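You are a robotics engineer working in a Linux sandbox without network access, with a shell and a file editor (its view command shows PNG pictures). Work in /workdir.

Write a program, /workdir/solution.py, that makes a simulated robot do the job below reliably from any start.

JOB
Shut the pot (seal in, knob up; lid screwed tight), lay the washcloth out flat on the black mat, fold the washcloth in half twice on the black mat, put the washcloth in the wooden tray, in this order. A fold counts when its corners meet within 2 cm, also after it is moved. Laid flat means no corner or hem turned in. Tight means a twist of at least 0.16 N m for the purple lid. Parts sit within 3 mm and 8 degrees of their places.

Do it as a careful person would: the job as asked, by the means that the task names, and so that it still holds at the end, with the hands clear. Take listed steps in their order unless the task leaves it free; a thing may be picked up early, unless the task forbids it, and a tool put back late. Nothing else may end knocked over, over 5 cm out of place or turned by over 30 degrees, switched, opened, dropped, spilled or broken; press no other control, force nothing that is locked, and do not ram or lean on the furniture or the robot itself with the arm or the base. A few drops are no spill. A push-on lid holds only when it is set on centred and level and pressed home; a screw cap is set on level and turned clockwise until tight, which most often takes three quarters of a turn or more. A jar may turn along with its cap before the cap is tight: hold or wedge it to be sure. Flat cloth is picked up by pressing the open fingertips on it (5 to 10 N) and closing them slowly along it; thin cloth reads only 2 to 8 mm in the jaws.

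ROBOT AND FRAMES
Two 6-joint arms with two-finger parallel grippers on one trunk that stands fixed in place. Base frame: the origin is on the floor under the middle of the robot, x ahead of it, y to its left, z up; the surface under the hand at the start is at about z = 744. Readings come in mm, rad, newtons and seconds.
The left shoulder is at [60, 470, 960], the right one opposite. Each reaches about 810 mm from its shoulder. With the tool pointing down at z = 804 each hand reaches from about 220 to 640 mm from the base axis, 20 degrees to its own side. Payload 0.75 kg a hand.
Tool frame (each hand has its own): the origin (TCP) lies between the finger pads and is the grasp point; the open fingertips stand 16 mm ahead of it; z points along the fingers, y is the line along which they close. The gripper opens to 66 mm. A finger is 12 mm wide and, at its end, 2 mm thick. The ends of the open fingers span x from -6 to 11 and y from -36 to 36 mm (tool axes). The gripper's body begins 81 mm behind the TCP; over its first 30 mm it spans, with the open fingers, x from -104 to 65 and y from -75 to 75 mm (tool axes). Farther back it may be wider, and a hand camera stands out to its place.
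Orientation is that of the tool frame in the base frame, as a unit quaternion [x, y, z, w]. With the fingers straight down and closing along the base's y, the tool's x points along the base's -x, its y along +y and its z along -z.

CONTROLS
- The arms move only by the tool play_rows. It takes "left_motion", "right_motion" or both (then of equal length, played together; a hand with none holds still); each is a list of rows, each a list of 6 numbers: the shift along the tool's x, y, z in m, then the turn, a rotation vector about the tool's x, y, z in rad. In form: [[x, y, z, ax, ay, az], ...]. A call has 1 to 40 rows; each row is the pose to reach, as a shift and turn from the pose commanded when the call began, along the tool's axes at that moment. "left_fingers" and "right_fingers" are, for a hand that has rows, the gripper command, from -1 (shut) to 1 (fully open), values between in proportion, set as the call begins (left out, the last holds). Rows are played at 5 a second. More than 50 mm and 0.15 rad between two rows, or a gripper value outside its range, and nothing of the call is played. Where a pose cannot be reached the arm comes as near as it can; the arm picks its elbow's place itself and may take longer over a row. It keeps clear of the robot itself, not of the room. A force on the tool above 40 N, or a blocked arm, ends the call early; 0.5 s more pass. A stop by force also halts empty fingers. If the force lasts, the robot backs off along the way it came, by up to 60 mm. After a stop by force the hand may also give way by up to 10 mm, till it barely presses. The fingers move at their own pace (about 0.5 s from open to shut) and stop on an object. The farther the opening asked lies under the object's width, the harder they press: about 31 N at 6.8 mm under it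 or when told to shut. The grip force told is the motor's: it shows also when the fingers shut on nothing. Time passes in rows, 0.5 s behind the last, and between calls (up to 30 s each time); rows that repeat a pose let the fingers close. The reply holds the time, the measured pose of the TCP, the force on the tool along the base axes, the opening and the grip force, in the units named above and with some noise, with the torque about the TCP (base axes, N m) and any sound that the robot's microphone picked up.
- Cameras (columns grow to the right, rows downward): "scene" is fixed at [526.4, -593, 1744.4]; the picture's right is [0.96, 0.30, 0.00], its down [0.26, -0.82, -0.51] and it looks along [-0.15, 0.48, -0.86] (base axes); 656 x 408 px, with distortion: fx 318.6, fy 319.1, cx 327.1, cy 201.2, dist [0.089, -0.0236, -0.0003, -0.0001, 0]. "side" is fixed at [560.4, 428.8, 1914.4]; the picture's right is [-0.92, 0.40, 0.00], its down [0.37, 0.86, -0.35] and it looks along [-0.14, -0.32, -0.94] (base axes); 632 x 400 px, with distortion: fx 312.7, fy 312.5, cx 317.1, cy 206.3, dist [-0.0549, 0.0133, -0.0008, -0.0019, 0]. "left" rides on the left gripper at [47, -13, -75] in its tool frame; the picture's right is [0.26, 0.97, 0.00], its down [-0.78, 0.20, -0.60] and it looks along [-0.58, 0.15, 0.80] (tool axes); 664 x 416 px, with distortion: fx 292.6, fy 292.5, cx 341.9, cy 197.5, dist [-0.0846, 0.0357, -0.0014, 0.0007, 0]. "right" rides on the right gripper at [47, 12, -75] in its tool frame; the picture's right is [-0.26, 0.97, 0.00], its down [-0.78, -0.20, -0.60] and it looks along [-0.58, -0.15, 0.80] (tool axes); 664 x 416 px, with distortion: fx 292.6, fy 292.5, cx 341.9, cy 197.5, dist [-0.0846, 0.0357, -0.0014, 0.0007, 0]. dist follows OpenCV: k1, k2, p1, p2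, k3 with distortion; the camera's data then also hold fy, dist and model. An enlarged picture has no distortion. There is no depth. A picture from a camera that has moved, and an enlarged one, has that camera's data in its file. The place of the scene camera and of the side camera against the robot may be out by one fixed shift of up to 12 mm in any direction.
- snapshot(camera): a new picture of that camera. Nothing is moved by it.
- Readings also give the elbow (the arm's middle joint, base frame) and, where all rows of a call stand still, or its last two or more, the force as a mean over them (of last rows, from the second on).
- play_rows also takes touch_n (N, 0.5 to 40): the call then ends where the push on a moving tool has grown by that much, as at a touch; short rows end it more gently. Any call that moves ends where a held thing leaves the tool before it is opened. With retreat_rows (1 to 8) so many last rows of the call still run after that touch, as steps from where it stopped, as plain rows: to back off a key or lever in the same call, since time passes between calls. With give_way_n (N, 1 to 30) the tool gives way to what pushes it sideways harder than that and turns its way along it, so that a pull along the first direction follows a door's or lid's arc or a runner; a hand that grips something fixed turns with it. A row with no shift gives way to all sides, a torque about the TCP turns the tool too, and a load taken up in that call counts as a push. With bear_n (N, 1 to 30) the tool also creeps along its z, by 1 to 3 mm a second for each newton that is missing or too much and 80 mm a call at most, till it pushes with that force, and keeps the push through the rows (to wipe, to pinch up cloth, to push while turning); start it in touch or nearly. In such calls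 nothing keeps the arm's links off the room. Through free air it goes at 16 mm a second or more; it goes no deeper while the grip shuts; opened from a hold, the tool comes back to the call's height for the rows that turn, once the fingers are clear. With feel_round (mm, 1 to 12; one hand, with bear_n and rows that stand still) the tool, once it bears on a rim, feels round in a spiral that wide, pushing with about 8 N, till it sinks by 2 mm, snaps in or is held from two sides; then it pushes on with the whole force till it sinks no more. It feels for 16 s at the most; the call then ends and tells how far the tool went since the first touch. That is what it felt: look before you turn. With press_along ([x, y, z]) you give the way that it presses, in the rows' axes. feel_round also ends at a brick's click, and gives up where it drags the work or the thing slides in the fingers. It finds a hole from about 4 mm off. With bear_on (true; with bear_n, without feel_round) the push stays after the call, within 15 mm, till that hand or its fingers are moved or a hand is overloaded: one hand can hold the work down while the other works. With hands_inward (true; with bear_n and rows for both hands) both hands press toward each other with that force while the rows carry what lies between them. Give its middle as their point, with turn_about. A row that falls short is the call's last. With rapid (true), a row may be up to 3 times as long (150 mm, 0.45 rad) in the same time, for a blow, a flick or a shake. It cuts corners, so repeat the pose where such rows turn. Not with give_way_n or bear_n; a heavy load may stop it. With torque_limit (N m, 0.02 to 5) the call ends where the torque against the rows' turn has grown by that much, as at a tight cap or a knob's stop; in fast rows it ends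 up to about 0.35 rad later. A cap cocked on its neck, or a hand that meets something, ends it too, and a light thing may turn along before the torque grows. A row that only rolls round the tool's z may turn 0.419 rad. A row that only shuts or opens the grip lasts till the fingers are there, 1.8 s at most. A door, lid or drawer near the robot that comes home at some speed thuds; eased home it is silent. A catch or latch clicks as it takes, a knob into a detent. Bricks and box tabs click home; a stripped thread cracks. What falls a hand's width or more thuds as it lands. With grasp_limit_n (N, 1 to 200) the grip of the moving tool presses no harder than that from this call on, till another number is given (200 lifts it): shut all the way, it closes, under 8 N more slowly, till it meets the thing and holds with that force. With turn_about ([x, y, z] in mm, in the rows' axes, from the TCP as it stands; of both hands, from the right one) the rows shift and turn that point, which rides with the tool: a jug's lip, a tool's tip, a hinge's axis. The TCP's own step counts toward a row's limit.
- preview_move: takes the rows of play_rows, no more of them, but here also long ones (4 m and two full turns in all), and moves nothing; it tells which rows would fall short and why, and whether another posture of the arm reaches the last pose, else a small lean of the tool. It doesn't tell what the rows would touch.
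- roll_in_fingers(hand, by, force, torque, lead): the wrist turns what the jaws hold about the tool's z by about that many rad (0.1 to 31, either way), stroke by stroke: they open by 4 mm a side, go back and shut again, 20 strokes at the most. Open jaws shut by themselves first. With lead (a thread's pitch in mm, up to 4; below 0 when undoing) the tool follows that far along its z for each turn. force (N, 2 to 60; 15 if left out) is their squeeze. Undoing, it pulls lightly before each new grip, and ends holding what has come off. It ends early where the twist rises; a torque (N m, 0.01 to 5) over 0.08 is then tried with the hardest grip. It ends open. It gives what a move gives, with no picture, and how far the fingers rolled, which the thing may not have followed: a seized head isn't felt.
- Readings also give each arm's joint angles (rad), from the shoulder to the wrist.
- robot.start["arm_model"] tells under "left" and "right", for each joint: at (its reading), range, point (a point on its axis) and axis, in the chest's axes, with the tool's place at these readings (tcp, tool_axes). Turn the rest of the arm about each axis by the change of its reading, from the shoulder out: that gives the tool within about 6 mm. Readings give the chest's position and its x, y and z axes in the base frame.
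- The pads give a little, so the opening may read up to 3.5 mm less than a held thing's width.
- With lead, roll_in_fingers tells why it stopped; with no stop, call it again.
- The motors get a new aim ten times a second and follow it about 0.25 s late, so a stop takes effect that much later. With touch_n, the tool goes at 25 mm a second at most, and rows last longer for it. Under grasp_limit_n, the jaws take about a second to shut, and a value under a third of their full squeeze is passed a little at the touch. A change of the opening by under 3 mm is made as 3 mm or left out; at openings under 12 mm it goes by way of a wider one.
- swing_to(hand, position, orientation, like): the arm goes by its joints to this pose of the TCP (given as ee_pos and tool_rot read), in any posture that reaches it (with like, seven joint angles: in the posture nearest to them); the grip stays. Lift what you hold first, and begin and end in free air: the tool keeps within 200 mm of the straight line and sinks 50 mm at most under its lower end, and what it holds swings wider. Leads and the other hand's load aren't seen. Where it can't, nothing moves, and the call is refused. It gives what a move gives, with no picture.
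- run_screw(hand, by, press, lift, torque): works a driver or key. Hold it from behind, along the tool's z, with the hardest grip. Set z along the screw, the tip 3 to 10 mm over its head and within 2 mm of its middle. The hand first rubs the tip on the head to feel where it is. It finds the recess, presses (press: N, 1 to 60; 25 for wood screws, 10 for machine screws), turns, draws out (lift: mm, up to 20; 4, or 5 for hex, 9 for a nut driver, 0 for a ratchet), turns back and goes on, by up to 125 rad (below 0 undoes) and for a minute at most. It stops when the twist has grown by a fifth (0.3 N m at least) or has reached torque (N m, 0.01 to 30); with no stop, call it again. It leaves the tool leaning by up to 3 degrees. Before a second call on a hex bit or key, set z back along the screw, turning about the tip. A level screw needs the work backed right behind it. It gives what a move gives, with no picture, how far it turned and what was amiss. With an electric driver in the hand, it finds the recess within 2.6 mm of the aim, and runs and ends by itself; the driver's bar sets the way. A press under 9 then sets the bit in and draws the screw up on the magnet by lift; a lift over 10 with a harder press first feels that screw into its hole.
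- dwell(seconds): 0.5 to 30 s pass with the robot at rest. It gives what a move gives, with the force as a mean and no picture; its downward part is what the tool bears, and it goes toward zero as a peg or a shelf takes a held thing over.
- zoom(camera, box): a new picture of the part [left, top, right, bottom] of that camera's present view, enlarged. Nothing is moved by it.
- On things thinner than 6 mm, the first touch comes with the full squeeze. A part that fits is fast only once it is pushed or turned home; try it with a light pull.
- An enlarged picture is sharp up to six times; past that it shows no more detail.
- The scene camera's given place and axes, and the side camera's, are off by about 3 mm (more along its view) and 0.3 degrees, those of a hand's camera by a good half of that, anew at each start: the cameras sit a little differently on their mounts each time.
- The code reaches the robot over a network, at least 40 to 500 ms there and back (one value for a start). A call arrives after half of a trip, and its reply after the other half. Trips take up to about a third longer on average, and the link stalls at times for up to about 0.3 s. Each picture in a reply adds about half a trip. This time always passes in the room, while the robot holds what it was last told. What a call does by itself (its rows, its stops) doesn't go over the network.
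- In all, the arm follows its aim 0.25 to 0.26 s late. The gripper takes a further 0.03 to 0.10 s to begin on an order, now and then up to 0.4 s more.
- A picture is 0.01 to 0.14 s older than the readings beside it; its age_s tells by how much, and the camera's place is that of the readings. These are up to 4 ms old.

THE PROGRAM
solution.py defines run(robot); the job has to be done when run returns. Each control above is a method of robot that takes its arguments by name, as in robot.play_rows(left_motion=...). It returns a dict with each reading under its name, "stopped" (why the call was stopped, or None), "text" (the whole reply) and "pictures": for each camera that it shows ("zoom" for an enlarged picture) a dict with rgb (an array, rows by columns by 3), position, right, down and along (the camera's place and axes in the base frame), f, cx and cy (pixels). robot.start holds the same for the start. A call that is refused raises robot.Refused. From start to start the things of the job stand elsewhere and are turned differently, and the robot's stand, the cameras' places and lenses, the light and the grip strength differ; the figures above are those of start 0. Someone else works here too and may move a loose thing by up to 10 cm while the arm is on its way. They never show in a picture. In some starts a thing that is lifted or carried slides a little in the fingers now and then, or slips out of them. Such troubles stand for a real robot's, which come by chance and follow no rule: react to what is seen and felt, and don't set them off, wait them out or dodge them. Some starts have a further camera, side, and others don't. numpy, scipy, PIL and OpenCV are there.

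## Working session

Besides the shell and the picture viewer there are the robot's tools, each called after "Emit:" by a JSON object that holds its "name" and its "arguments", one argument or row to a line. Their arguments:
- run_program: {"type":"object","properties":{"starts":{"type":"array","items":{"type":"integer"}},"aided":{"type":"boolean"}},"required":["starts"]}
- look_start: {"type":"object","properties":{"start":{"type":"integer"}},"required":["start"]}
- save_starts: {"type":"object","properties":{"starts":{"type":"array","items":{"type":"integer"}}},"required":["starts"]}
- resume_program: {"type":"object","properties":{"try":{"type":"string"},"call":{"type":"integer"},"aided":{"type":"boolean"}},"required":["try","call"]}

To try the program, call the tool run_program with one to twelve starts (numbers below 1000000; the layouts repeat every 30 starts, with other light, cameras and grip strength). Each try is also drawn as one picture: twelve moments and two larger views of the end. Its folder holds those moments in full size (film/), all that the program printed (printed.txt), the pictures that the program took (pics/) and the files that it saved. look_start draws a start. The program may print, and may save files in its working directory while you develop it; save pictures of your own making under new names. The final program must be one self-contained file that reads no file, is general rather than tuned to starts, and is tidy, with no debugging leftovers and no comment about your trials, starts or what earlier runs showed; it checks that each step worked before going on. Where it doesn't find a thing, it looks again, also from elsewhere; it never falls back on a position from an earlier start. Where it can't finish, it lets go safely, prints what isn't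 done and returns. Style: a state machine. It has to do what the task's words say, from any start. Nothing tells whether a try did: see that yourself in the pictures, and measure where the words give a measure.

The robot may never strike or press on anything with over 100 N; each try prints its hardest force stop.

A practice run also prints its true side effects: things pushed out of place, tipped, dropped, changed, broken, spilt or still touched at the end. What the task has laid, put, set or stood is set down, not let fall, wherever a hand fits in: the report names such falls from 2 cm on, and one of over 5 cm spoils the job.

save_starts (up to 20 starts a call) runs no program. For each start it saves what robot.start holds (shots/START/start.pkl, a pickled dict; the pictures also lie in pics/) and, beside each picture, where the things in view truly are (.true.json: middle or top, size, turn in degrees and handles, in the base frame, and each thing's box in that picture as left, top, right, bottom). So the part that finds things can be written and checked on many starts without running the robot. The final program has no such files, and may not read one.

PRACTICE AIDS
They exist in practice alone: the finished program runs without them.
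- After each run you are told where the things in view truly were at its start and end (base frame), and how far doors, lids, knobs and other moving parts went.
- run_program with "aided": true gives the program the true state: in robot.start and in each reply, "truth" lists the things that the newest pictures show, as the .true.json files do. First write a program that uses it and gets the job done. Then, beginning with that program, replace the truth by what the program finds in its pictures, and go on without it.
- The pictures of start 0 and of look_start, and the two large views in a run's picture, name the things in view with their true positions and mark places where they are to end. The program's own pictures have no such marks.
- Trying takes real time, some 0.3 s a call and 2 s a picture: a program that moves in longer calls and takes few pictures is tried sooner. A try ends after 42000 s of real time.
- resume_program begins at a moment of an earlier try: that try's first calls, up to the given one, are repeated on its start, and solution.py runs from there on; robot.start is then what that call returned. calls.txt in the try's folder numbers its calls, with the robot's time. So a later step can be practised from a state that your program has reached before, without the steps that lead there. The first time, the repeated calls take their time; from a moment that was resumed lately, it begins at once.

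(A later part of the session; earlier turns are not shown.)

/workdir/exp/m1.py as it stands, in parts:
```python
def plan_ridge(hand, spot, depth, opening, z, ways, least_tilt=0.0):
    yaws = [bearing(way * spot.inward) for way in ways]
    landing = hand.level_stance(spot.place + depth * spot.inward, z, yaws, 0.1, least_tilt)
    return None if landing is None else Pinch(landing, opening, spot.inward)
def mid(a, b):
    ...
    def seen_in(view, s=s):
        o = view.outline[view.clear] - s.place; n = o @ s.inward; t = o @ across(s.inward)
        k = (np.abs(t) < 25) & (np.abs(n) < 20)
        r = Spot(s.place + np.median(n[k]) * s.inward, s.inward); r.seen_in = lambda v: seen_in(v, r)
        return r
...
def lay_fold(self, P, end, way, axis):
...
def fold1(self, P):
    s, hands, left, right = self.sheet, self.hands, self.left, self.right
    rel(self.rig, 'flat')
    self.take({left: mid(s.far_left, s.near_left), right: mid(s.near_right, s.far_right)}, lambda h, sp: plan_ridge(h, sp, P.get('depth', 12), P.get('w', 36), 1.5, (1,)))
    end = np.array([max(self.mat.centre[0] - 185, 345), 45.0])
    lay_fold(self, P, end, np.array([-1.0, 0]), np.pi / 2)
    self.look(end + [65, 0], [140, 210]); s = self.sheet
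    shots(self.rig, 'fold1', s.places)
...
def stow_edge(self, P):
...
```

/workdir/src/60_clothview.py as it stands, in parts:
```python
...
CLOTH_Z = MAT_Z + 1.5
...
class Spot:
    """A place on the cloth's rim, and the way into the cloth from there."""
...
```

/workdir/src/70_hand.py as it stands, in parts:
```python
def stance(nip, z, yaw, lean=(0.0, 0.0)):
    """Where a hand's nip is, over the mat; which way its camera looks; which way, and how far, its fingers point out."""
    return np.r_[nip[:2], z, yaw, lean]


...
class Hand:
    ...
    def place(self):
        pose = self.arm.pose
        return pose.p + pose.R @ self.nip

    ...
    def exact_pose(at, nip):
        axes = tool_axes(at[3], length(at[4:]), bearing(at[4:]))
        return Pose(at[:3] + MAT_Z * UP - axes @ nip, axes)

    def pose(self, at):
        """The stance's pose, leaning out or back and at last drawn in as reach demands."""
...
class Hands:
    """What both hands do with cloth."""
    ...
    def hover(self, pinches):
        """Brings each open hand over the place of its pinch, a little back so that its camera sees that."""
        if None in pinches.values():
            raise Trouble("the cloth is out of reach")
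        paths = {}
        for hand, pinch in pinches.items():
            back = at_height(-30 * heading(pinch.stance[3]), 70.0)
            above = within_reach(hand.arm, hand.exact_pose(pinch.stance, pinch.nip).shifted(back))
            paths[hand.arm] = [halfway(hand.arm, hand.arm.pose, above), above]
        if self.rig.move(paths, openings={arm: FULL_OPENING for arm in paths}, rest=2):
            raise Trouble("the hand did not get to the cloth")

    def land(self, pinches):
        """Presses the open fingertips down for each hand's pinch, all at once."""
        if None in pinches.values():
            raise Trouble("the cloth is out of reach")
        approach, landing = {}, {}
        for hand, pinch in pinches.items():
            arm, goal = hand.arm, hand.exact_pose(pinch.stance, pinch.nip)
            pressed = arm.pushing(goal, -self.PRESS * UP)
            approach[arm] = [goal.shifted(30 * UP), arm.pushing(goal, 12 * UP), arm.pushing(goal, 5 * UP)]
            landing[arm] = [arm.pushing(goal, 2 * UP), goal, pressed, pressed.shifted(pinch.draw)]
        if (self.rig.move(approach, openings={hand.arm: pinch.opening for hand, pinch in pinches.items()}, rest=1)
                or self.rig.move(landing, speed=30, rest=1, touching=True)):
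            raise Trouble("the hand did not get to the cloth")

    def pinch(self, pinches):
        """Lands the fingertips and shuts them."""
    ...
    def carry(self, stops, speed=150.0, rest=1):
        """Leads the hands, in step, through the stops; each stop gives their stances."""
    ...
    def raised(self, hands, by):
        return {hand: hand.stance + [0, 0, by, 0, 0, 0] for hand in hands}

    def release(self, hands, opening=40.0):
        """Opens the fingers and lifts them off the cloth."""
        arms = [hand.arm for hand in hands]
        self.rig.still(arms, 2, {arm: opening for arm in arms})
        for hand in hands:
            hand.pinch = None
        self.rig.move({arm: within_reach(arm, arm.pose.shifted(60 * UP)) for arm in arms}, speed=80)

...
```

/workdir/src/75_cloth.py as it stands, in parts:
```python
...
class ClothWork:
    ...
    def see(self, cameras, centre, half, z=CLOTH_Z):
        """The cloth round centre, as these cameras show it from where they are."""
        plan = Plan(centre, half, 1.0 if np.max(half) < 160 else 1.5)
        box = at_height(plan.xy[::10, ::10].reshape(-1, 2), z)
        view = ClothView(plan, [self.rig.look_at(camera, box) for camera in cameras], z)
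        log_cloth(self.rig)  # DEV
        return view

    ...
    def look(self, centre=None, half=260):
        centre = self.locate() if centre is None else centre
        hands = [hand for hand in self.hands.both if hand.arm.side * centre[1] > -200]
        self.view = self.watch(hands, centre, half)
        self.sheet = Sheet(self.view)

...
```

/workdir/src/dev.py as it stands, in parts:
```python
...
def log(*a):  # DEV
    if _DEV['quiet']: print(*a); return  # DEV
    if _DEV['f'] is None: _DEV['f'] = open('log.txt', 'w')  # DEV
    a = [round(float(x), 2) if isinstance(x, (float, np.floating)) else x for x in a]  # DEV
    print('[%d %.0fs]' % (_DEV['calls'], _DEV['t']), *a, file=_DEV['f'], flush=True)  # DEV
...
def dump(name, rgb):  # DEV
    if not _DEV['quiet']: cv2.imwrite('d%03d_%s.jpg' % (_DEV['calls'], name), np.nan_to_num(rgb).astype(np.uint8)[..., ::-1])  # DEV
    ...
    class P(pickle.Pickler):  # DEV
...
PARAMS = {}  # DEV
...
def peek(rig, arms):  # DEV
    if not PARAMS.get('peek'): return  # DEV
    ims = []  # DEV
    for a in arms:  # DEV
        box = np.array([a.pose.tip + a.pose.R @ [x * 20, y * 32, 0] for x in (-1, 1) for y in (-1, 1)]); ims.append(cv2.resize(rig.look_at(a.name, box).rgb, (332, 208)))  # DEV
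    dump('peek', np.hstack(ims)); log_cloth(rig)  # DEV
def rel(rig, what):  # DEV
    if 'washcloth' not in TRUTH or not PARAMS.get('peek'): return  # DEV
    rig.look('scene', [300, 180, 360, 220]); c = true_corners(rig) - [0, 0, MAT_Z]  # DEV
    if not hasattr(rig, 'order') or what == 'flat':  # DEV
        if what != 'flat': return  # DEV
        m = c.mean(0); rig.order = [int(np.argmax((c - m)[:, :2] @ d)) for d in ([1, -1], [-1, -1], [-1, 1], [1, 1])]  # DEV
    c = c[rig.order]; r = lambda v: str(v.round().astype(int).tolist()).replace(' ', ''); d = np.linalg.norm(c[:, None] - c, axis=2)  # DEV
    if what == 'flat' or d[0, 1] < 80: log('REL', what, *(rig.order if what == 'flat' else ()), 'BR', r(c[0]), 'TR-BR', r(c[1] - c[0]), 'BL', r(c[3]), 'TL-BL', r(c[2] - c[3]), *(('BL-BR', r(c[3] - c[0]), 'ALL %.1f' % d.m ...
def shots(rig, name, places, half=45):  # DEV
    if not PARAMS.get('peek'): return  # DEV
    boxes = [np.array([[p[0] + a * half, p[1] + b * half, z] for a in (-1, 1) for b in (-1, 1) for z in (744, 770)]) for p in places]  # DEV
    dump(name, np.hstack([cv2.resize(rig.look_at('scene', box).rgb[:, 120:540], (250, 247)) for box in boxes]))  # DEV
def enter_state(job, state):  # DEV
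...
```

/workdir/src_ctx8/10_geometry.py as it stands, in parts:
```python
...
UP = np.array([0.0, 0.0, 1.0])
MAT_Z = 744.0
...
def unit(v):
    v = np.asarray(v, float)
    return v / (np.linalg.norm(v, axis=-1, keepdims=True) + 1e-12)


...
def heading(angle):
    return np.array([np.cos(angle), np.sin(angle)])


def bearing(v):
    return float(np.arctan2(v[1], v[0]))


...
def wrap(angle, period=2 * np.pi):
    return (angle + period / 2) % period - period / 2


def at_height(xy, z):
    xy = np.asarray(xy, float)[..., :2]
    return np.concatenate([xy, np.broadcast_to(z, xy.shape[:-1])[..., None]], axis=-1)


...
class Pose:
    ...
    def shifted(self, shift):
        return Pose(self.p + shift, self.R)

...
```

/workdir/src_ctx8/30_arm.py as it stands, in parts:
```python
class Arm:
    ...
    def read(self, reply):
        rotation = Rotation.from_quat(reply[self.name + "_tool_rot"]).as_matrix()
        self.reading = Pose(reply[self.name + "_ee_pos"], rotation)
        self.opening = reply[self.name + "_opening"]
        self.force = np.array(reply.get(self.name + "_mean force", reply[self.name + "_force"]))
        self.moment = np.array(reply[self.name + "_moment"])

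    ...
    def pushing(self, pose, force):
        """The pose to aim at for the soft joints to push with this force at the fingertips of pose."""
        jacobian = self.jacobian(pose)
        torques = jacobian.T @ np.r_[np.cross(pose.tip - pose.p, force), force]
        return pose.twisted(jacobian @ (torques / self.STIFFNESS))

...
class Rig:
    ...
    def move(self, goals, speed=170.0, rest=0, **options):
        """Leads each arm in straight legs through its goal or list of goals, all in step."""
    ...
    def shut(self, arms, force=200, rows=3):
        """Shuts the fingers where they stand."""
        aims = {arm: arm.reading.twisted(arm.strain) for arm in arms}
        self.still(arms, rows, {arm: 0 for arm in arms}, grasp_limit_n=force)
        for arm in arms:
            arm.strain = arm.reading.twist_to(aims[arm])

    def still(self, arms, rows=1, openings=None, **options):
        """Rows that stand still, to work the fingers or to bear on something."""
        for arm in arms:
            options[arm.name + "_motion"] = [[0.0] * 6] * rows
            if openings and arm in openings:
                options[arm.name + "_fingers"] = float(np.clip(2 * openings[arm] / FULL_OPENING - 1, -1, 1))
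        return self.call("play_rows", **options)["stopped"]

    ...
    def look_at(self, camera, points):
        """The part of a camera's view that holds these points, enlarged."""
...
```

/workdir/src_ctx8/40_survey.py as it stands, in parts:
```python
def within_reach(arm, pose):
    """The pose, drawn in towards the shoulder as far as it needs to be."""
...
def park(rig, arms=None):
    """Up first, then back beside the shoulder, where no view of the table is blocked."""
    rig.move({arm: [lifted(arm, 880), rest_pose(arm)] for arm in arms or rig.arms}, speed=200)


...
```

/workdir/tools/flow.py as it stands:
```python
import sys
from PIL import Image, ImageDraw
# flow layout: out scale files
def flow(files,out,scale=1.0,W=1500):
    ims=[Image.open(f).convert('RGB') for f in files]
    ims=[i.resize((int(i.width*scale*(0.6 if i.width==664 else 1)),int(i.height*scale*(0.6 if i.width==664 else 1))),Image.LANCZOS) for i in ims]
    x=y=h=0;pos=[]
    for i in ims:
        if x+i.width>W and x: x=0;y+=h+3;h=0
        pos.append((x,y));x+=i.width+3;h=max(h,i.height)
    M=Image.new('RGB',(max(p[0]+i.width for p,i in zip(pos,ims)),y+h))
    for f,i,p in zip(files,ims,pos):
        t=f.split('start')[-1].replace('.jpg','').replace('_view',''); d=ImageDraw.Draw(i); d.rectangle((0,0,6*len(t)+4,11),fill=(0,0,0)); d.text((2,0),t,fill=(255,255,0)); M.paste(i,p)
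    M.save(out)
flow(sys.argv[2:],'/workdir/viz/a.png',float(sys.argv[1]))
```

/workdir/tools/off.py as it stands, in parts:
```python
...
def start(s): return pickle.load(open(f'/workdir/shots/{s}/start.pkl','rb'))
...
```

```bash
cd /workdir
for r in 069 070 071 072 074 075 078; do ./lg $r | grep -E 'VAR|shut (l|r)|REL brushed' | cut -c1-150; done
sed -n '/^def experiment/,$d;p' exp/m1.py > exp/m0.py
cat > exp/m2.py <<'E'
def heavy(self, P):
    s, hands, left, rig = self.sheet, self.hands, self.left, self.rig
    park(rig, [rig.right])
    m = mid(s.far_right, s.far_left)
    for dy, force, w, slow in P:
        sp = Spot(m.place + [0, dy], m.inward)
        pin = plan_ridge(left, sp, 14, w, 2.5, (-1,))
        Hands.PRESS = force
        hands.hover({left: pin}); hands.land({left: pin})
        log('landed', dy, force, w, slow, left.arm.pose.tip - MAT_Z * UP, left.arm.force)
        if slow:
            for o in np.arange(w - 5, 12, -5): rig.still([left.arm], 2, {left.arm: o})
        rig.shut([left.arm], 30); log('shut', left.arm.opening, left.arm.pose.tip - MAT_Z * UP, left.arm.force); rel(rig, 'shut')
        peek(rig, [left.arm])
        hands.release([left], w)
def experiment(job):
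    self = job.cloth
    if 'hv' in PARAMS: heavy(self, PARAMS['hv'])
E
echo "['081', dict(hv=[(100, 16, 44, 0), (0, 26, 44, 0)]), dict(hv=[(100, 2.5, 44, 1), (0, 33, 60, 1)])]" > queue.txt; ./mk 'queue=1,peek=1,checkpoints=1' exp/m0.py exp/m2.py
```

```text
[156 264s] VAR 0 {'f2': {'mode': 'pan', 'thick': 8, 'd': 21}}
[156 264s] VAR 1 {'f2': {'mode': 'pan', 'thick': 11, 'd': 28}}
[156 264s] VAR 0 {'f2': {'mode': 'pan', 'thick': 8, 'd': 21}}
[162 279s]   shut left 1.0 moved [-7.   1.7  0.5] roll 15.15 [ 6.2 -4.   3.5]
[162 279s]   shut right 4.8 moved [-2.1  0.9 -0.7] roll 27.33 [-0.9 -2.4 11.4]
[156 264s] VAR 0 {'f2': {'mode': 'ridge', 'push': 22, 'depth': 8}}
[156 264s] VAR 0 {'f2': {'mode': 'ridge', 'push': 38, 'depth': 8}}
[171 291s]   shut left 2.4 moved [-0.2 -0.9  0.1] roll -11.24 [-1.5  1.7  8.6]
[171 291s]   shut right 4.8 moved [-1.3  0.3 -0.8] roll 27.66 [-1.1 -1.5 12.4]
[182 306s] REL brushed BR [488,90,1] TR-BR [2,13,0] BL [480,101,5] TL-BL [9,4,-2] BL-BR [-8,11,4] ALL 15.2 xy 15.0
[156 264s] VAR 1 {'f2': {'mode': 'ridge', 'push': 52, 'depth': 10}}
[171 291s]   shut left 5.0 moved [-0.7 -0.9  0.1] roll -11.34 [ 2.  -2.1 10.6]
[171 291s]   shut right 4.1 moved [ 0.1 -1.3 -0.6] roll 27.24 [-0.8 -2.6 10.6]
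[182 306s] REL brushed BR [472,90,1] TR-BR [22,-3,0] BL [465,98,5] TL-BL [33,-4,-3] BL-BR [-7,8,4] ALL 33.4 xy 33.2
[156 264s] VAR 0 {'f2': {'mode': 'ridge', 'push': 26, 'depth': 4, 'way': 1.57, 'endy': 75}, 'so': {}}
[171 291s]   shut left 1.9 moved [ 0.4  0.9 -0. ] roll -11.21 [ 1.7 -2.  10.3]
[171 291s]   shut right 4.6 moved [-1.2 -0.1 -0.8] roll 27.33 [-0.2  0.2 11.6]
[182 307s] REL brushed BR [477,-48,10] TR-BR [7,3,1] BL [463,-44,2] TL-BL [23,-10,1] BL-BR [-14,4,-8] ALL 25.1 xy 25.1
[200 334s]   shut right 2.6 moved [-1.4  3.   1.4] roll -7.94 [-0.4 -0.7  9.1]
```

Emit:
{"name": "resume_program", "arguments": {
  "try": "068_start12",
  "call": 156,
  "aided": true
}}

```text
start 12: the program ran to its end; ended at 302 s after 17 calls; force stops 0; side effects: none; picture: runs/081_start12/film.png
truly, at the start (base frame, mm): body butter pot middle [391.0, 278.0, 766.0], turned 90.0 degrees; white seal middle [386.0, 436.0, 746.0], turned -82.0 degrees; purple lid middle [470.0, 508.0, 750.0], turned -61.0 degrees; washcloth middle [575.0, 326.0, 755.0], its own corners [[622.0, 331.0, 745.0], [620.0, 248.0, 741.0], [535.0, 310.0, 741.0], [547.0, 486.0, 742.0]], 36% lying open; black mat top [540.0, 0.0, 744.0], turned -90.0 degrees; cloth tray top [584.0, -380.0, 746.0], turned -85.0 degrees
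truly, at the end (base frame, mm): body butter pot middle [391.0, 278.0, 766.0], turned 90.0 degrees; white seal middle [386.0, 436.0, 746.0], turned -82.0 degrees; purple lid middle [470.0, 508.0, 750.0], turned -61.0 degrees; washcloth middle [425.0, 44.0, 748.0], its own corners [[520.0, -61.0, 747.0], [486.0, -106.0, 752.0], [489.0, 183.0, 745.0], [487.0, 179.0, 747.0]], 51% lying open; black mat top [540.0, 0.0, 744.0], turned -90.0 degrees; cloth tray top [584.0, -380.0, 746.0], turned -85.0 degrees; wooden tray middle [584.0, -380.0, 754.0], turned -85.0 degrees
```

```bash
cd /workdir && ./lg 081 | cut -c1-170; rm -f viz/a.png; python3 tools/flow.py 0.8 runs/081*/d*.jpg
```

```text
== runs/081_start12/
[156 264s] resumed (np.float64(0.20000000000004547), '/workdir/runs/068_start12/ck_156_fold_twice.pkl')
[156 264s] VAR 0 {'hv': [(100, 16, 44, 0), (0, 26, 44, 0)]}
[160 275s] landed 100 16 44 0 [467.1 146.8   3.2] [ 2.4 -1.7 17. ]
[161 281s] shut 2.6 [466.8 147.7   3.2] [ 1.3 -0.8 19.1]
[162 281s] REL shut BR [500,-82,3] TR-BR [-23,-16,5] BL [481,171,3] TL-BL [-1,21,-2]
[163 281s] cloth [[500, -82, 3], [477, -98, 8], [480, 192, 1], [481, 171, 3]] open 0.51 top 16.0 pairs 28 all 290
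[168 292s] landed 0 26 44 0 [473.9  46.6   4.5] [-0.6  1.5 27.4]
[169 298s] shut 4.1 [471.6  47.1   4. ] [ 2.4 -2.2 33.5]
[170 298s] REL shut BR [512,-58,2] TR-BR [-34,-40,6] BL [480,191,3] TL-BL [0,0,-2]
[171 298s] cloth [[512, -58, 2], [478, -98, 8], [480, 191, 1], [480, 191, 3]] open 0.51 top 18.0 pairs 53 all 289
[173 302s] real seconds 116.37
```

View /workdir/viz/a.png

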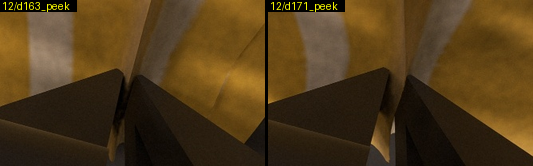

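```bash
cd /workdir
cat > exp/m2.py <<'E'
def slide(self, hand, pin, shift, force):
    arm = hand.arm; goal = hand.exact_pose(pin.stance, pin.nip).shifted(at_height(shift, 0.0)); before = arm.pose.tip
    self.rig.move({arm: [arm.pushing(goal, -force * UP)]}, speed=30, rest=2, touching=True); log('slid', arm.pose.tip - before, arm.force)
    return goal
def zoom_left(self, place, name):
    box = np.array([[place[0] - 25 + a * 60, place[1] + b * 70, z] for a in (-1, 1) for b in (-1, 1) for z in (744, 765)])
    dump(name, cv2.resize(self.rig.look_at('scene', box).rgb, (420, 262))); rel(self.rig, name)
def fold2b(self, P):
    s, hands, left, right, rig = self.sheet, self.hands, self.left, self.right, self.rig
    arm = left.arm; w = P.get('w', 40)
    hem, spine = mid(s.far_right, s.far_left), mid(s.near_left, s.near_right)
    def plan(d, w=w): return plan_ridge(left, hem, d, w, 3, (-1,))
    hands.hover({left: plan(10)})
    hem = hem.seen_in(self.see(['left'], hem.place + 20 * hem.inward, 80, CLOTH_Z + 2)); rel(rig, 'start')
    d1, push = P.get('d1', 12), P.get('push', 34)
    pin = plan(d1); hands.land({left: pin})
    goal = slide(self, left, pin, push * hem.inward, 4)
    rig.move({arm: [goal.shifted(5 * UP), goal.shifted(30 * UP)]}, speed=60); zoom_left(self, hem.place, 'pushed')
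    hands.pinch({left: plan(P.get('d2', 7), P.get('w2', w))}); rel(rig, 'bottom')
    rig.still([arm], 2, {arm: w}); left.pinch = None
    rig.move({arm: arm.pose.shifted(35 * UP)}, speed=60); zoom_left(self, hem.place, 'creased')
    back = P.get('back', 28)
    pin = plan(P.get('d3', 14) + back, P.get('w3', w)); hands.land({left: pin}); 
    slide(self, left, pin, -back * hem.inward, 5); zoom_left(self, hem.place, 'back')
    left.pinch, left.nip = pin, pin.nip
    rig.shut([arm], 30); left.stance = np.r_[left.place - MAT_Z * UP, pin.stance[3:]]; log('  shut left', arm.opening); peek(rig, [arm]); rel(rig, 'both')
    pin = plan_ridge(right, spine, P.get('sdepth', 10), P.get('sw', 40), 3, (1,), 0.5)
    hands.hover({right: pin}); spine = spine.seen_in(self.see(['right'], spine.place + 20 * spine.inward, 80, CLOTH_Z + 2))
    hands.pinch({right: plan_ridge(right, spine, P.get('sdepth', 10), P.get('sw', 40), 3, (1,), 0.5)}); rel(rig, 'spine')
    way = heading(P.get('way', -np.pi / 2)); end = np.array([s.middle[0], P.get('endy', -25.0)])
    lay_fold(self, P, end, way, wrap(bearing(way) - np.pi / 2, np.pi))
    self.look(end - 65 * way, 150); s = self.sheet
    shots(self.rig, 'fold2', s.places)
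def experiment(job):
    self = job.cloth
    if 'f1' in PARAMS: fold1(self, PARAMS['f1']); enter_state(job, 'fold_twice')
    if 'f2' in PARAMS: fold2b(self, PARAMS['f2']); enter_state(job, 'stow')
    if 'se' in PARAMS: stow_edge(self, PARAMS['se'])
E
echo "['082', dict(f2=dict())]" > queue.txt; ./mk 'queue=1,peek=1,checkpoints=1' exp/m0.py exp/m2.py
cat > v <<'E'
#!/bin/bash
# v RUN scale [glob] : log + contact sheet
cd /workdir; G="${G:-VAR\|REL\|shut \|slid\|TROUBLE\|Error\|line \|stopped\|sheet}" ./lg $1 | cut -c1-170; rm -f viz/a.png; python3 tools/flow.py ${2:-0.6} runs/$1*/d*${3}*.jpg
E
chmod +x v
```

```text
(no output)
```

Emit:
{"name": "resume_program", "arguments": {
  "try": "068_start12",
  "call": 156,
  "aided": true
}}

```text
start 12: the program ran to its end; ended at 305 s after 29 calls; force stops 0; side effects: washcloth is still touched; picture: runs/082_start12/film.png
truly, at the start (base frame, mm): body butter pot middle [391.0, 278.0, 766.0], turned 90.0 degrees; white seal middle [386.0, 436.0, 746.0], turned -82.0 degrees; purple lid middle [470.0, 508.0, 750.0], turned -61.0 degrees; washcloth middle [575.0, 326.0, 755.0], its own corners [[622.0, 331.0, 745.0], [620.0, 248.0, 741.0], [535.0, 310.0, 741.0], [547.0, 486.0, 742.0]], 36% lying open; black mat top [540.0, 0.0, 744.0], turned -90.0 degrees; cloth tray top [584.0, -380.0, 746.0], turned -85.0 degrees
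truly, at the end (base frame, mm): body butter pot middle [391.0, 278.0, 766.0], turned 90.0 degrees; white seal middle [386.0, 436.0, 746.0], turned -82.0 degrees; purple lid middle [470.0, 508.0, 750.0], turned -61.0 degrees; washcloth middle [428.0, 36.0, 747.0], its own corners [[507.0, -78.0, 750.0], [495.0, -94.0, 751.0], [501.0, 163.0, 745.0], [500.0, 154.0, 747.0]], 46% lying open; black mat top [540.0, 0.0, 744.0], turned -90.0 degrees; cloth tray top [584.0, -380.0, 746.0], turned -85.0 degrees; wooden tray middle [584.0, -380.0, 754.0], turned -85.0 degrees
EXC
```

```bash
cd /workdir && ./v 082 0.7
```

```text
== runs/082_start12/
[156 264s] VAR 0 {'f2': {}}
[159 268s] REL start BR [479,-103,9] TR-BR [-1,4,-2] BL [482,188,1] TL-BL [-2,3,0]
[162 275s] slid [-26.5   6.5  -0.5] [ 8.2 -6.6  2.9]
[165 276s] REL pushed BR [479,-91,6] TR-BR [-1,-7,2] BL [480,182,3] TL-BL [0,10,-2]
[168 287s]   shut left 3.6 moved [-3.1 -1.8 -0.4] roll -11.24 [ 0.7 -1.   9.6]
[170 287s] REL bottom BR [485,-83,7] TR-BR [0,-3,0] BL [487,173,3] TL-BL [3,3,-2]
[174 290s] REL creased BR [485,-85,8] TR-BR [1,-1,-2] BL [487,173,3] TL-BL [3,3,-2]
[177 296s] slid [ 9.4 -6.7 -0.2] [-10.6   8.8   8.1]
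[179 296s] REL back BR [485,-89,8] TR-BR [1,2,-1] BL [487,173,3] TL-BL [3,3,-2]
[180 300s]   shut left 3.4
[182 300s] REL both BR [498,-70,6] TR-BR [-12,-16,1] BL [491,162,3] TL-BL [1,9,-2]
  File "solution.py", line 244, in dev_run
  File "solution.py", line 2302, in experiment
  File "solution.py", line 2294, in fold2b
  File "solution.py", line 1568, in pinch
  File "solution.py", line 1564, in land
```

View /workdir/viz/a.png

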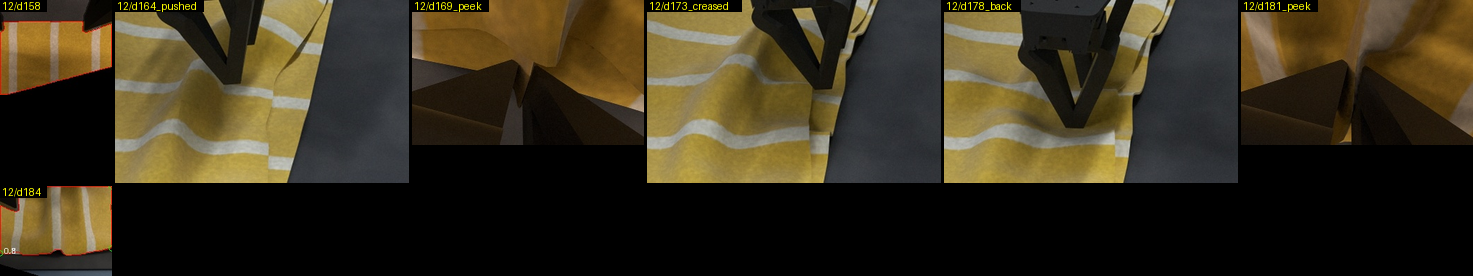

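```bash
cd /workdir && grep -A12 Traceback runs/082*/log.txt | tail -3; grep 'told\|stopped' runs/082*/log.txt | cut -c1-300; rm -f viz/a.png; python3 tools/flow.py 0.75 runs/074*/d*hang.jpg runs/076*/d*hang.jpg runs/077*/d*hang.jpg runs/078*/d*hang.jpg runs/077*/d*laid.jpg runs/077*/d*fold2.jpg
```

```text
  File "solution.py", line 1568, in pinch
    self.land(pinches)
    ~~~~~~~~~^^^^^^^^^
[177 296s]    told: {'left hand out of reach, approached as far as the arm can': 'row 5 (row 5: joint 2 at its end (1 is at the shoulder); short by 7.0 mm and 0.0 rad)'}
[185 305s]    told: {'right hand out of reach, approached as far as the arm can': 'row 1 (row 1: the arm would meet the other arm; short by 7.0 mm and 0.0 rad)', 'the left forearm leant on something, up to 5 N': ''}
```

View /workdir/viz/a.png

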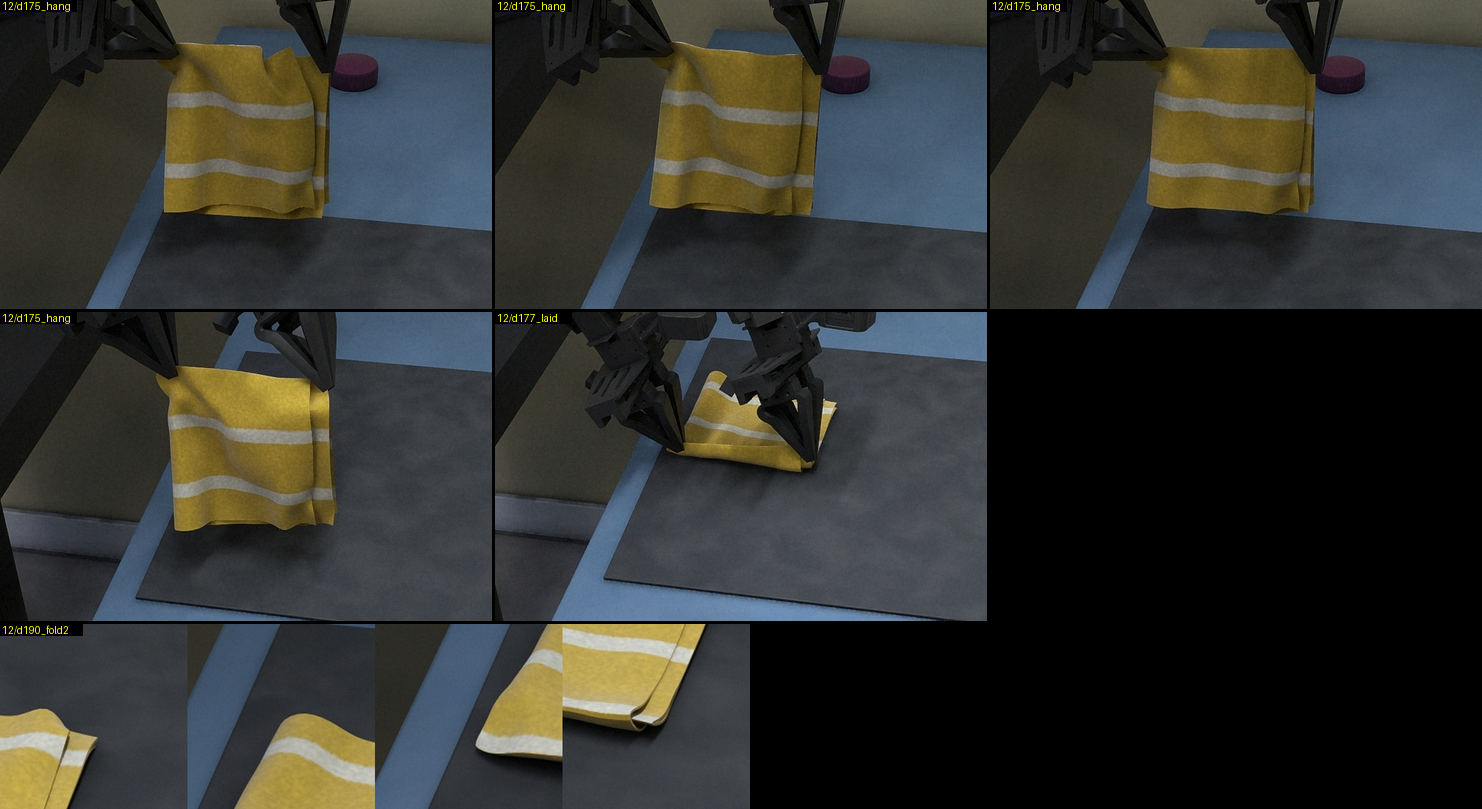

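```bash
cd /workdir && python3 - <<'E'
s=open('exp/m2.py').read()
a=s.index('def slide'); b=s.index('def zoom_left')
s=s[:a]+'''def slide(self, hand, pin, shift, force, mu=0.6):
    arm = hand.arm; start = hand.exact_pose(pin.stance, pin.nip); before = arm.pose.tip; way = at_height(unit(shift), 0.0); extra = np.zeros(3)
    for k in range(3):
        goal = start.shifted(at_height(shift, 0.0) + extra)
        self.rig.move({arm: [arm.pushing(goal, force * (mu * way - UP))]}, speed=30, rest=2, touching=True); log('slid', arm.pose.tip - before, arm.force)
        miss = shift - (arm.pose.tip - before)[:2]
        if miss @ way[:2] < 3: break
        extra += at_height(miss, 0.0)
    return Pose(arm.pose.p, goal.R)
'''+s[b:]
s=s.replace("d1, push = P.get('d1', 12), P.get('push', 34)","d1, push = P.get('d1', 12), P.get('push', 24)")
s=s.replace("back = P.get('back', 28)","back = P.get('back', 19)")
s=s.replace("pin = plan(P.get('d3', 14) + back, P.get('w3', w)); hands.land({left: pin}); ","pin = plan(P.get('d3', 10) - 8, P.get('w3', 24)); pin.stance[:2] += (back + 8) * hem.inward; Hands.PRESS = 3; hands.land({left: pin}); Hands.PRESS = 6")
s=s.replace("-back * hem.inward, 5)","-back * hem.inward, 3)").replace("push * hem.inward, 4)","push * hem.inward, 3)")
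open('exp/m2.py','w').write(s)
E
echo "['083', dict(f2=dict(w2=48))]" > queue.txt; ./mk 'queue=1,peek=1,checkpoints=1' exp/m0.py exp/m2.py
```

```text
(no output)
```

Emit:
{"name": "resume_program", "arguments": {
  "try": "068_start12",
  "call": 156,
  "aided": true
}}

```text
start 12: the program ran to its end; ended at 309 s after 29 calls; force stops 0; side effects: washcloth is still touched; picture: runs/083_start12/film.png
truly, at the start (base frame, mm): body butter pot middle [391.0, 278.0, 766.0], turned 90.0 degrees; white seal middle [386.0, 436.0, 746.0], turned -82.0 degrees; purple lid middle [470.0, 508.0, 750.0], turned -61.0 degrees; washcloth middle [575.0, 326.0, 755.0], its own corners [[622.0, 331.0, 745.0], [620.0, 248.0, 741.0], [535.0, 310.0, 741.0], [547.0, 486.0, 742.0]], 36% lying open; black mat top [540.0, 0.0, 744.0], turned -90.0 degrees; cloth tray top [584.0, -380.0, 746.0], turned -85.0 degrees
truly, at the end (base frame, mm): body butter pot middle [391.0, 278.0, 766.0], turned 90.0 degrees; white seal middle [386.0, 436.0, 746.0], turned -82.0 degrees; purple lid middle [470.0, 508.0, 750.0], turned -61.0 degrees; washcloth middle [432.0, 38.0, 747.0], its own corners [[502.0, -94.0, 751.0], [498.0, -92.0, 748.0], [500.0, 168.0, 745.0], [496.0, 170.0, 745.0]], 46% lying open; black mat top [540.0, 0.0, 744.0], turned -90.0 degrees; cloth tray top [584.0, -380.0, 746.0], turned -85.0 degrees; wooden tray middle [584.0, -380.0, 754.0], turned -85.0 degrees
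EXC
```

```bash
cd /workdir && ./v 083 0.7; grep told runs/083*/log.txt | cut -c1-250
```

```text
== runs/083_start12/
[156 264s] VAR 0 {'f2': {'w2': 48}}
[159 268s] REL start BR [479,-103,9] TR-BR [-1,4,-2] BL [482,188,1] TL-BL [-2,3,0]
[162 274s] slid [-22.1   3.3  -0.5] [ 8.5 -6.6  2.7]
[165 276s] REL pushed BR [479,-94,7] TR-BR [-1,-4,1] BL [481,186,3] TL-BL [-1,5,-2]
[168 286s]   shut left 3.1 moved [-4.6 -2.9 -0.3] roll -11.0 [-2.5  2.3  8.3]
[170 286s] REL bottom BR [485,-87,8] TR-BR [0,0,-2] BL [488,173,3] TL-BL [2,1,-2]
[174 290s] REL creased BR [485,-90,8] TR-BR [0,3,-2] BL [488,173,3] TL-BL [2,1,-2]
[177 296s] slid [18.3 -2.1  0.8] [-8.5  6.7  4.5]
[179 296s] REL back BR [485,-97,6] TR-BR [0,10,1] BL [486,177,1] TL-BL [4,-3,0]
[180 303s]   shut left 6.2
[182 303s] REL both BR [493,-86,7] TR-BR [-4,2,-3] BL [487,178,1] TL-BL [4,-2,0]
  File "solution.py", line 244, in dev_run
  File "solution.py", line 2307, in experiment
  File "solution.py", line 2299, in fold2b
  File "solution.py", line 1568, in pinch
  File "solution.py", line 1564, in land
[185 308s]    told: {'right hand out of reach, approached as far as the arm can': 'row 1 (row 1: the arm would meet the other arm; short by 19.0 mm and 0.0 rad)'}
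```

View /workdir/viz/a.png

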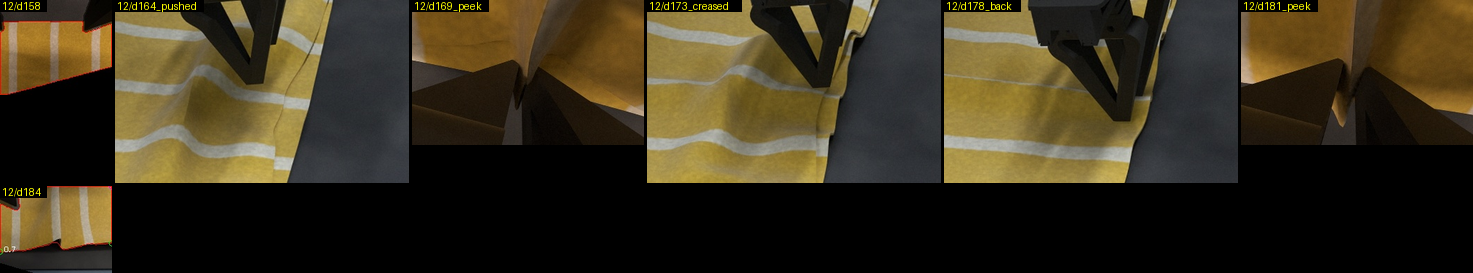

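```bash
cd /workdir
python3 - <<'E'
s=open('exp/m2.py').read()
s=s.replace("3, (1,), 0.5)","3, (1,), P.get('stilt', 0.7))")
s=s.replace("    pin = plan_ridge(right, spine,","    left.stance[4:] = 0; hands.carry([hands.raised([left], 3)], 60)\n    pin = plan_ridge(right, spine,",1)
open('exp/m2.py','w').write(s)
s=open('src/70_hand.py').read()
s=s.replace("""            back = at_height(-30 * heading(pinch.stance[3]), 70.0)
            above = within_reach(hand.arm, hand.exact_pose(pinch.stance, pinch.nip).shifted(back))
""","""            goal = hand.exact_pose(pinch.stance, pinch.nip)
            above = within_reach(hand.arm, goal.shifted(at_height(-20 * heading(pinch.stance[3]), 10.0) - 62 * goal.R[:, 2]))
""")
s=s.replace("approach[arm] = [goal.shifted(30 * UP), arm","approach[arm] = [goal.shifted(10 * UP - 22 * goal.R[:, 2]), arm")
open('src/70_hand.py','w').write(s)
E
echo "['084', dict(f2=dict(w2=48, sdepth=8))]" > queue.txt; ./mk 'queue=1,peek=1,checkpoints=1' exp/m0.py exp/m2.py
```

```text
(no output)
```

Emit:
{"name": "resume_program", "arguments": {
  "try": "068_start12",
  "call": 156,
  "aided": true
}}

```text
start 12: the program ran to its end; ended at 333 s after 53 calls; force stops 0; side effects: none; picture: runs/084_start12/film.png
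truly, at the start (base frame, mm): body butter pot middle [391.0, 278.0, 766.0], turned 90.0 degrees; white seal middle [386.0, 436.0, 746.0], turned -82.0 degrees; purple lid middle [470.0, 508.0, 750.0], turned -61.0 degrees; washcloth middle [575.0, 326.0, 755.0], its own corners [[622.0, 331.0, 745.0], [620.0, 248.0, 741.0], [535.0, 310.0, 741.0], [547.0, 486.0, 742.0]], 36% lying open; black mat top [540.0, 0.0, 744.0], turned -90.0 degrees; cloth tray top [584.0, -380.0, 746.0], turned -85.0 degrees
truly, at the end (base frame, mm): body butter pot middle [391.0, 278.0, 766.0], turned 90.0 degrees; white seal middle [386.0, 436.0, 746.0], turned -82.0 degrees; purple lid middle [470.0, 508.0, 750.0], turned -61.0 degrees; washcloth middle [386.0, 45.0, 754.0], its own corners [[499.0, 76.0, 745.0], [372.0, 99.0, 753.0], [378.0, 118.0, 751.0], [490.0, 82.0, 745.0]], 32% lying open; black mat top [540.0, 0.0, 744.0], turned -90.0 degrees; cloth tray top [584.0, -380.0, 746.0], turned -85.0 degrees
```

```bash
cd /workdir && ./v 084 0.6; grep 'told\|checkpoint' runs/084*/log.txt | cut -c1-250
```

```text
== runs/084_start12/
[156 264s] VAR 0 {'f2': {'w2': 48, 'sdepth': 8}}
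[159 268s] REL start BR [479,-103,9] TR-BR [-1,4,-2] BL [482,188,1] TL-BL [-2,3,0]
[162 274s] slid [-20.6   4.5  -0.5] [ 8.5 -6.8  2.1]
[163 275s] slid [-25.2  -1.7  -0.7] [-4.8  8.2  4.9]
[166 277s] REL pushed BR [480,-93,6] TR-BR [-2,-5,1] BL [480,184,3] TL-BL [0,7,-2]
[169 284s]   shut left 1.9 moved [-0.4 -0.3 -0.4] roll -11.69 [ 0.7 -0.5  9.4]
[171 284s] REL bottom BR [489,-83,6] TR-BR [-1,-2,-1] BL [488,174,3] TL-BL [2,3,-2]
[175 287s] REL creased BR [489,-83,5] TR-BR [-1,-2,-1] BL [488,174,3] TL-BL [2,2,-2]
[178 293s] slid [16.7 -1.5  0.4] [-8.3  6.4  5. ]
[180 293s] REL back BR [490,-84,4] TR-BR [-2,-2,-1] BL [488,174,3] TL-BL [2,2,-2]
[181 296s]   shut left 1.9
[183 296s] REL both BR [498,-79,5] TR-BR [-9,-6,-1] BL [488,176,3] TL-BL [2,0,-2]
[189 311s]   shut right 2.6 moved [ 1.4  0.6 -0.5] roll 37.01 [-0.4 -0.5  9.4]
[191 311s] REL spine BR [493,-78,7] TR-BR [-7,-7,0] BL [482,175,3] TL-BL [4,4,-2]
[204 330s] sheet [404.6  40.4] sides [171.4 182.1 143.6 139.2] fill 1.031 gaps [8.3 6.8 6.8 0.5] shown 1.0 turn -6.73 scores [0.3, -0.3, 0.0, -0.1]
[209 333s] checkpoint 209_stow
```

View /workdir/viz/a.png

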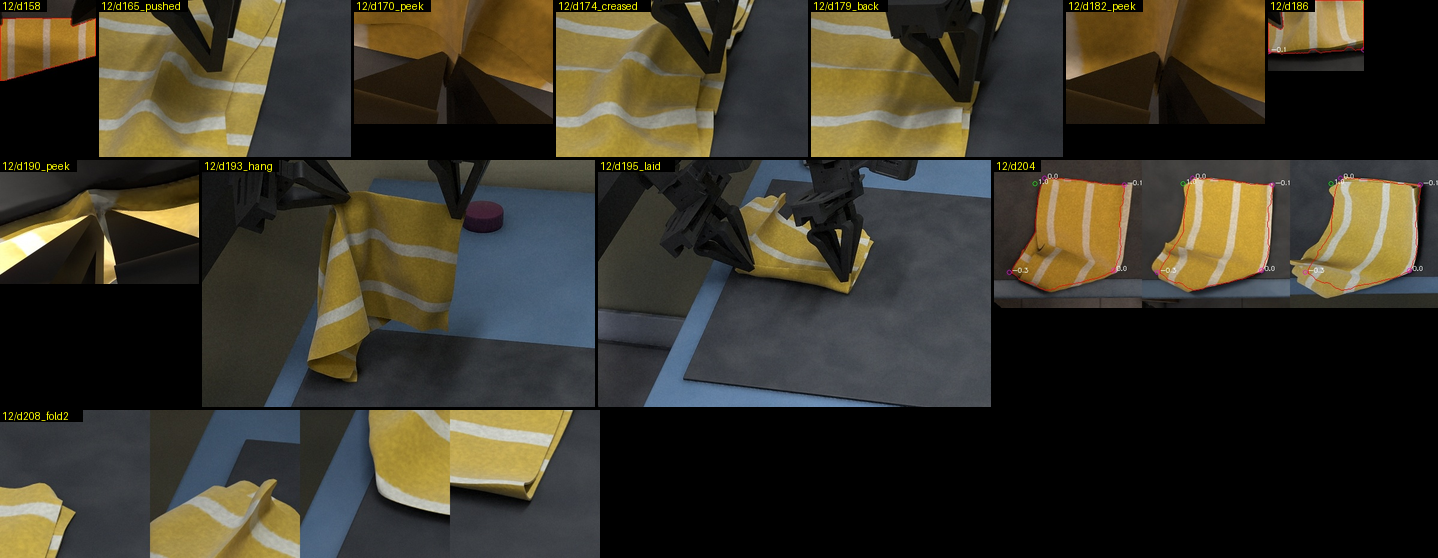

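```bash
cd /workdir && rm -f viz/a.png; python3 tools/flow.py 1.15 runs/083*/d*creased.jpg runs/083*/d*back.jpg runs/083*/d181* runs/084*/d*creased.jpg runs/084*/d*back.jpg runs/084*/d182*; grep 'landed\|carried' runs/08[34]*/log.txt | cut -c1-200
```

```text
runs/083_start12/log.txt:[167 280s]   landed left [476.8  46.3   3. ] off [-2.4  0.4 -0.3] yaw -0.15 lean [11.5 -0. ] roll -11.12 [-1.7  2.4  9.9]
runs/084_start12/log.txt:[168 281s]   landed left [476.8  46.3   3. ] off [-0.3 -0.5 -0.5] yaw -0.15 lean [11.5 -0. ] roll -11.69 [ 4.9 -5.2  9. ]
runs/084_start12/log.txt:[184 298s]   carried left 1.9 [476.2  47.6   4. ] off [-0.3  0.8 -2.7] yaw -5.88 tilt 13.77
runs/084_start12/log.txt:[188 305s]   landed right [356.7  44.3   3. ] off [ 0.9  1.1 -0.4] yaw -0.3 lean [40.1 -0.2] roll 37.01 [0.8 0.3 7.2]
runs/084_start12/log.txt:[192 317s]   carried left 1.9 [466.8 169.  169.5] off [ 0.6 -1.  -5.5] yaw -6.82 tilt 0.75
runs/084_start12/log.txt:[192 317s]   carried right 1.7 [354.5 169.4 177.6] off [ 6.8 -0.6  2.6] yaw -1.24 tilt 60.21
runs/084_start12/log.txt:[194 321s]   carried left 1.9 [465.5 -26.5  15.5] off [-0.6 -1.5  6.5] yaw -6.82 tilt 25.86
runs/084_start12/log.txt:[194 321s]   carried right 1.9 [346.8 -22.2  12.5] off [-0.9  2.8  3.5] yaw -1.24 tilt 40.39
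```

View /workdir/viz/a.png

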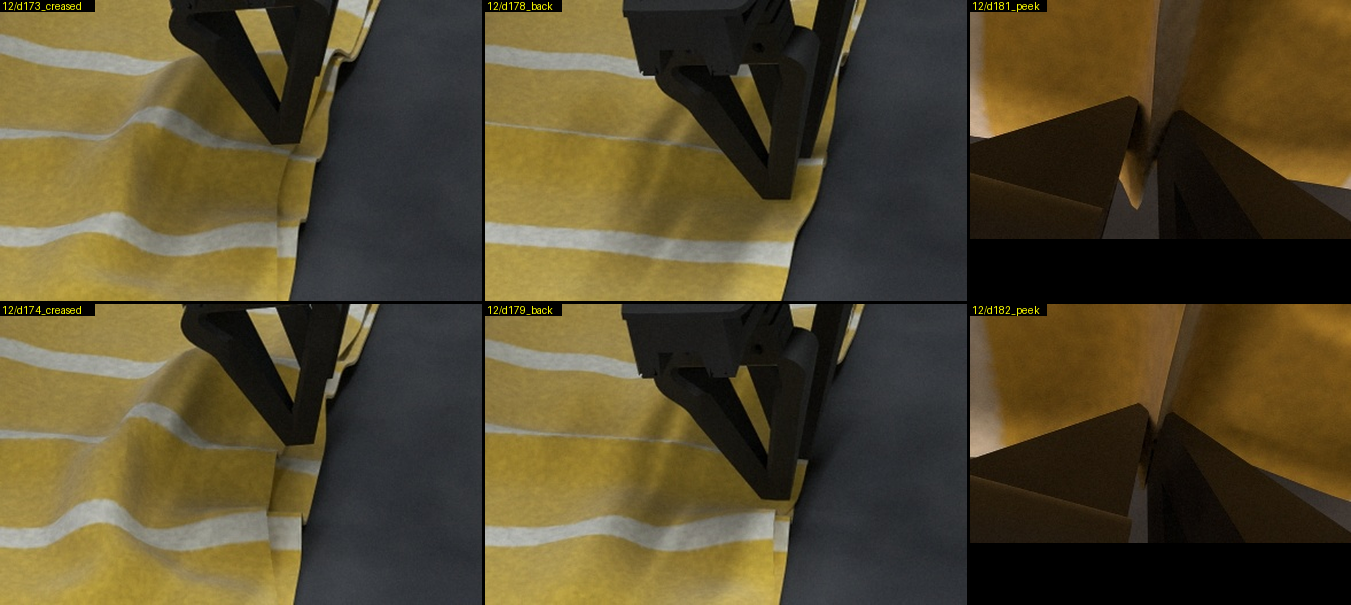

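```bash
cd /workdir && python3 - <<'E'
s=open('exp/m2.py').read()
s=s.replace("if miss @ way[:2] < 3: break","if miss @ way[:2] < 4.5: break")
s=s.replace("    way = heading(P.get('way'","    if P.get('stop'): return\n    way = heading(P.get('way'")
open('exp/m2.py','w').write(s)
E
echo "['085', dict(f2=dict(w2=48, sdepth=8, w3=38, d3=6, back=22, stilt=0.6)), dict(f2=dict(w2=60, sdepth=5, w3=40, d3=6, push=26, back=26, stilt=0.6))]" > queue.txt; ./mk 'queue=1,peek=1,checkpoints=1' exp/m0.py exp/m2.py
```

```text
(no output)
```

Emit:
{"name": "resume_program", "arguments": {
  "try": "068_start12",
  "call": 156,
  "aided": true
}}

```text
start 12: the program ran to its end; ended at 309 s after 29 calls; force stops 0; side effects: washcloth is still touched; picture: runs/085_start12/film.png
truly, at the start (base frame, mm): body butter pot middle [391.0, 278.0, 766.0], turned 90.0 degrees; white seal middle [386.0, 436.0, 746.0], turned -82.0 degrees; purple lid middle [470.0, 508.0, 750.0], turned -61.0 degrees; washcloth middle [575.0, 326.0, 755.0], its own corners [[622.0, 331.0, 745.0], [620.0, 248.0, 741.0], [535.0, 310.0, 741.0], [547.0, 486.0, 742.0]], 36% lying open; black mat top [540.0, 0.0, 744.0], turned -90.0 degrees; cloth tray top [584.0, -380.0, 746.0], turned -85.0 degrees
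truly, at the end (base frame, mm): body butter pot middle [391.0, 278.0, 766.0], turned 90.0 degrees; white seal middle [386.0, 436.0, 746.0], turned -82.0 degrees; purple lid middle [470.0, 508.0, 750.0], turned -61.0 degrees; washcloth middle [441.0, 39.0, 750.0], its own corners [[514.0, -87.0, 751.0], [501.0, -88.0, 747.0], [499.0, 171.0, 745.0], [517.0, 152.0, 745.0]], 46% lying open; black mat top [540.0, 0.0, 744.0], turned -90.0 degrees; cloth tray top [584.0, -380.0, 746.0], turned -85.0 degrees; wooden tray middle [584.0, -380.0, 754.0], turned -85.0 degrees
  return _methods._mean(a, axis=axis, dtype=dtype,
  ret = ret.dtype.type(ret / rcount)
EXC
```

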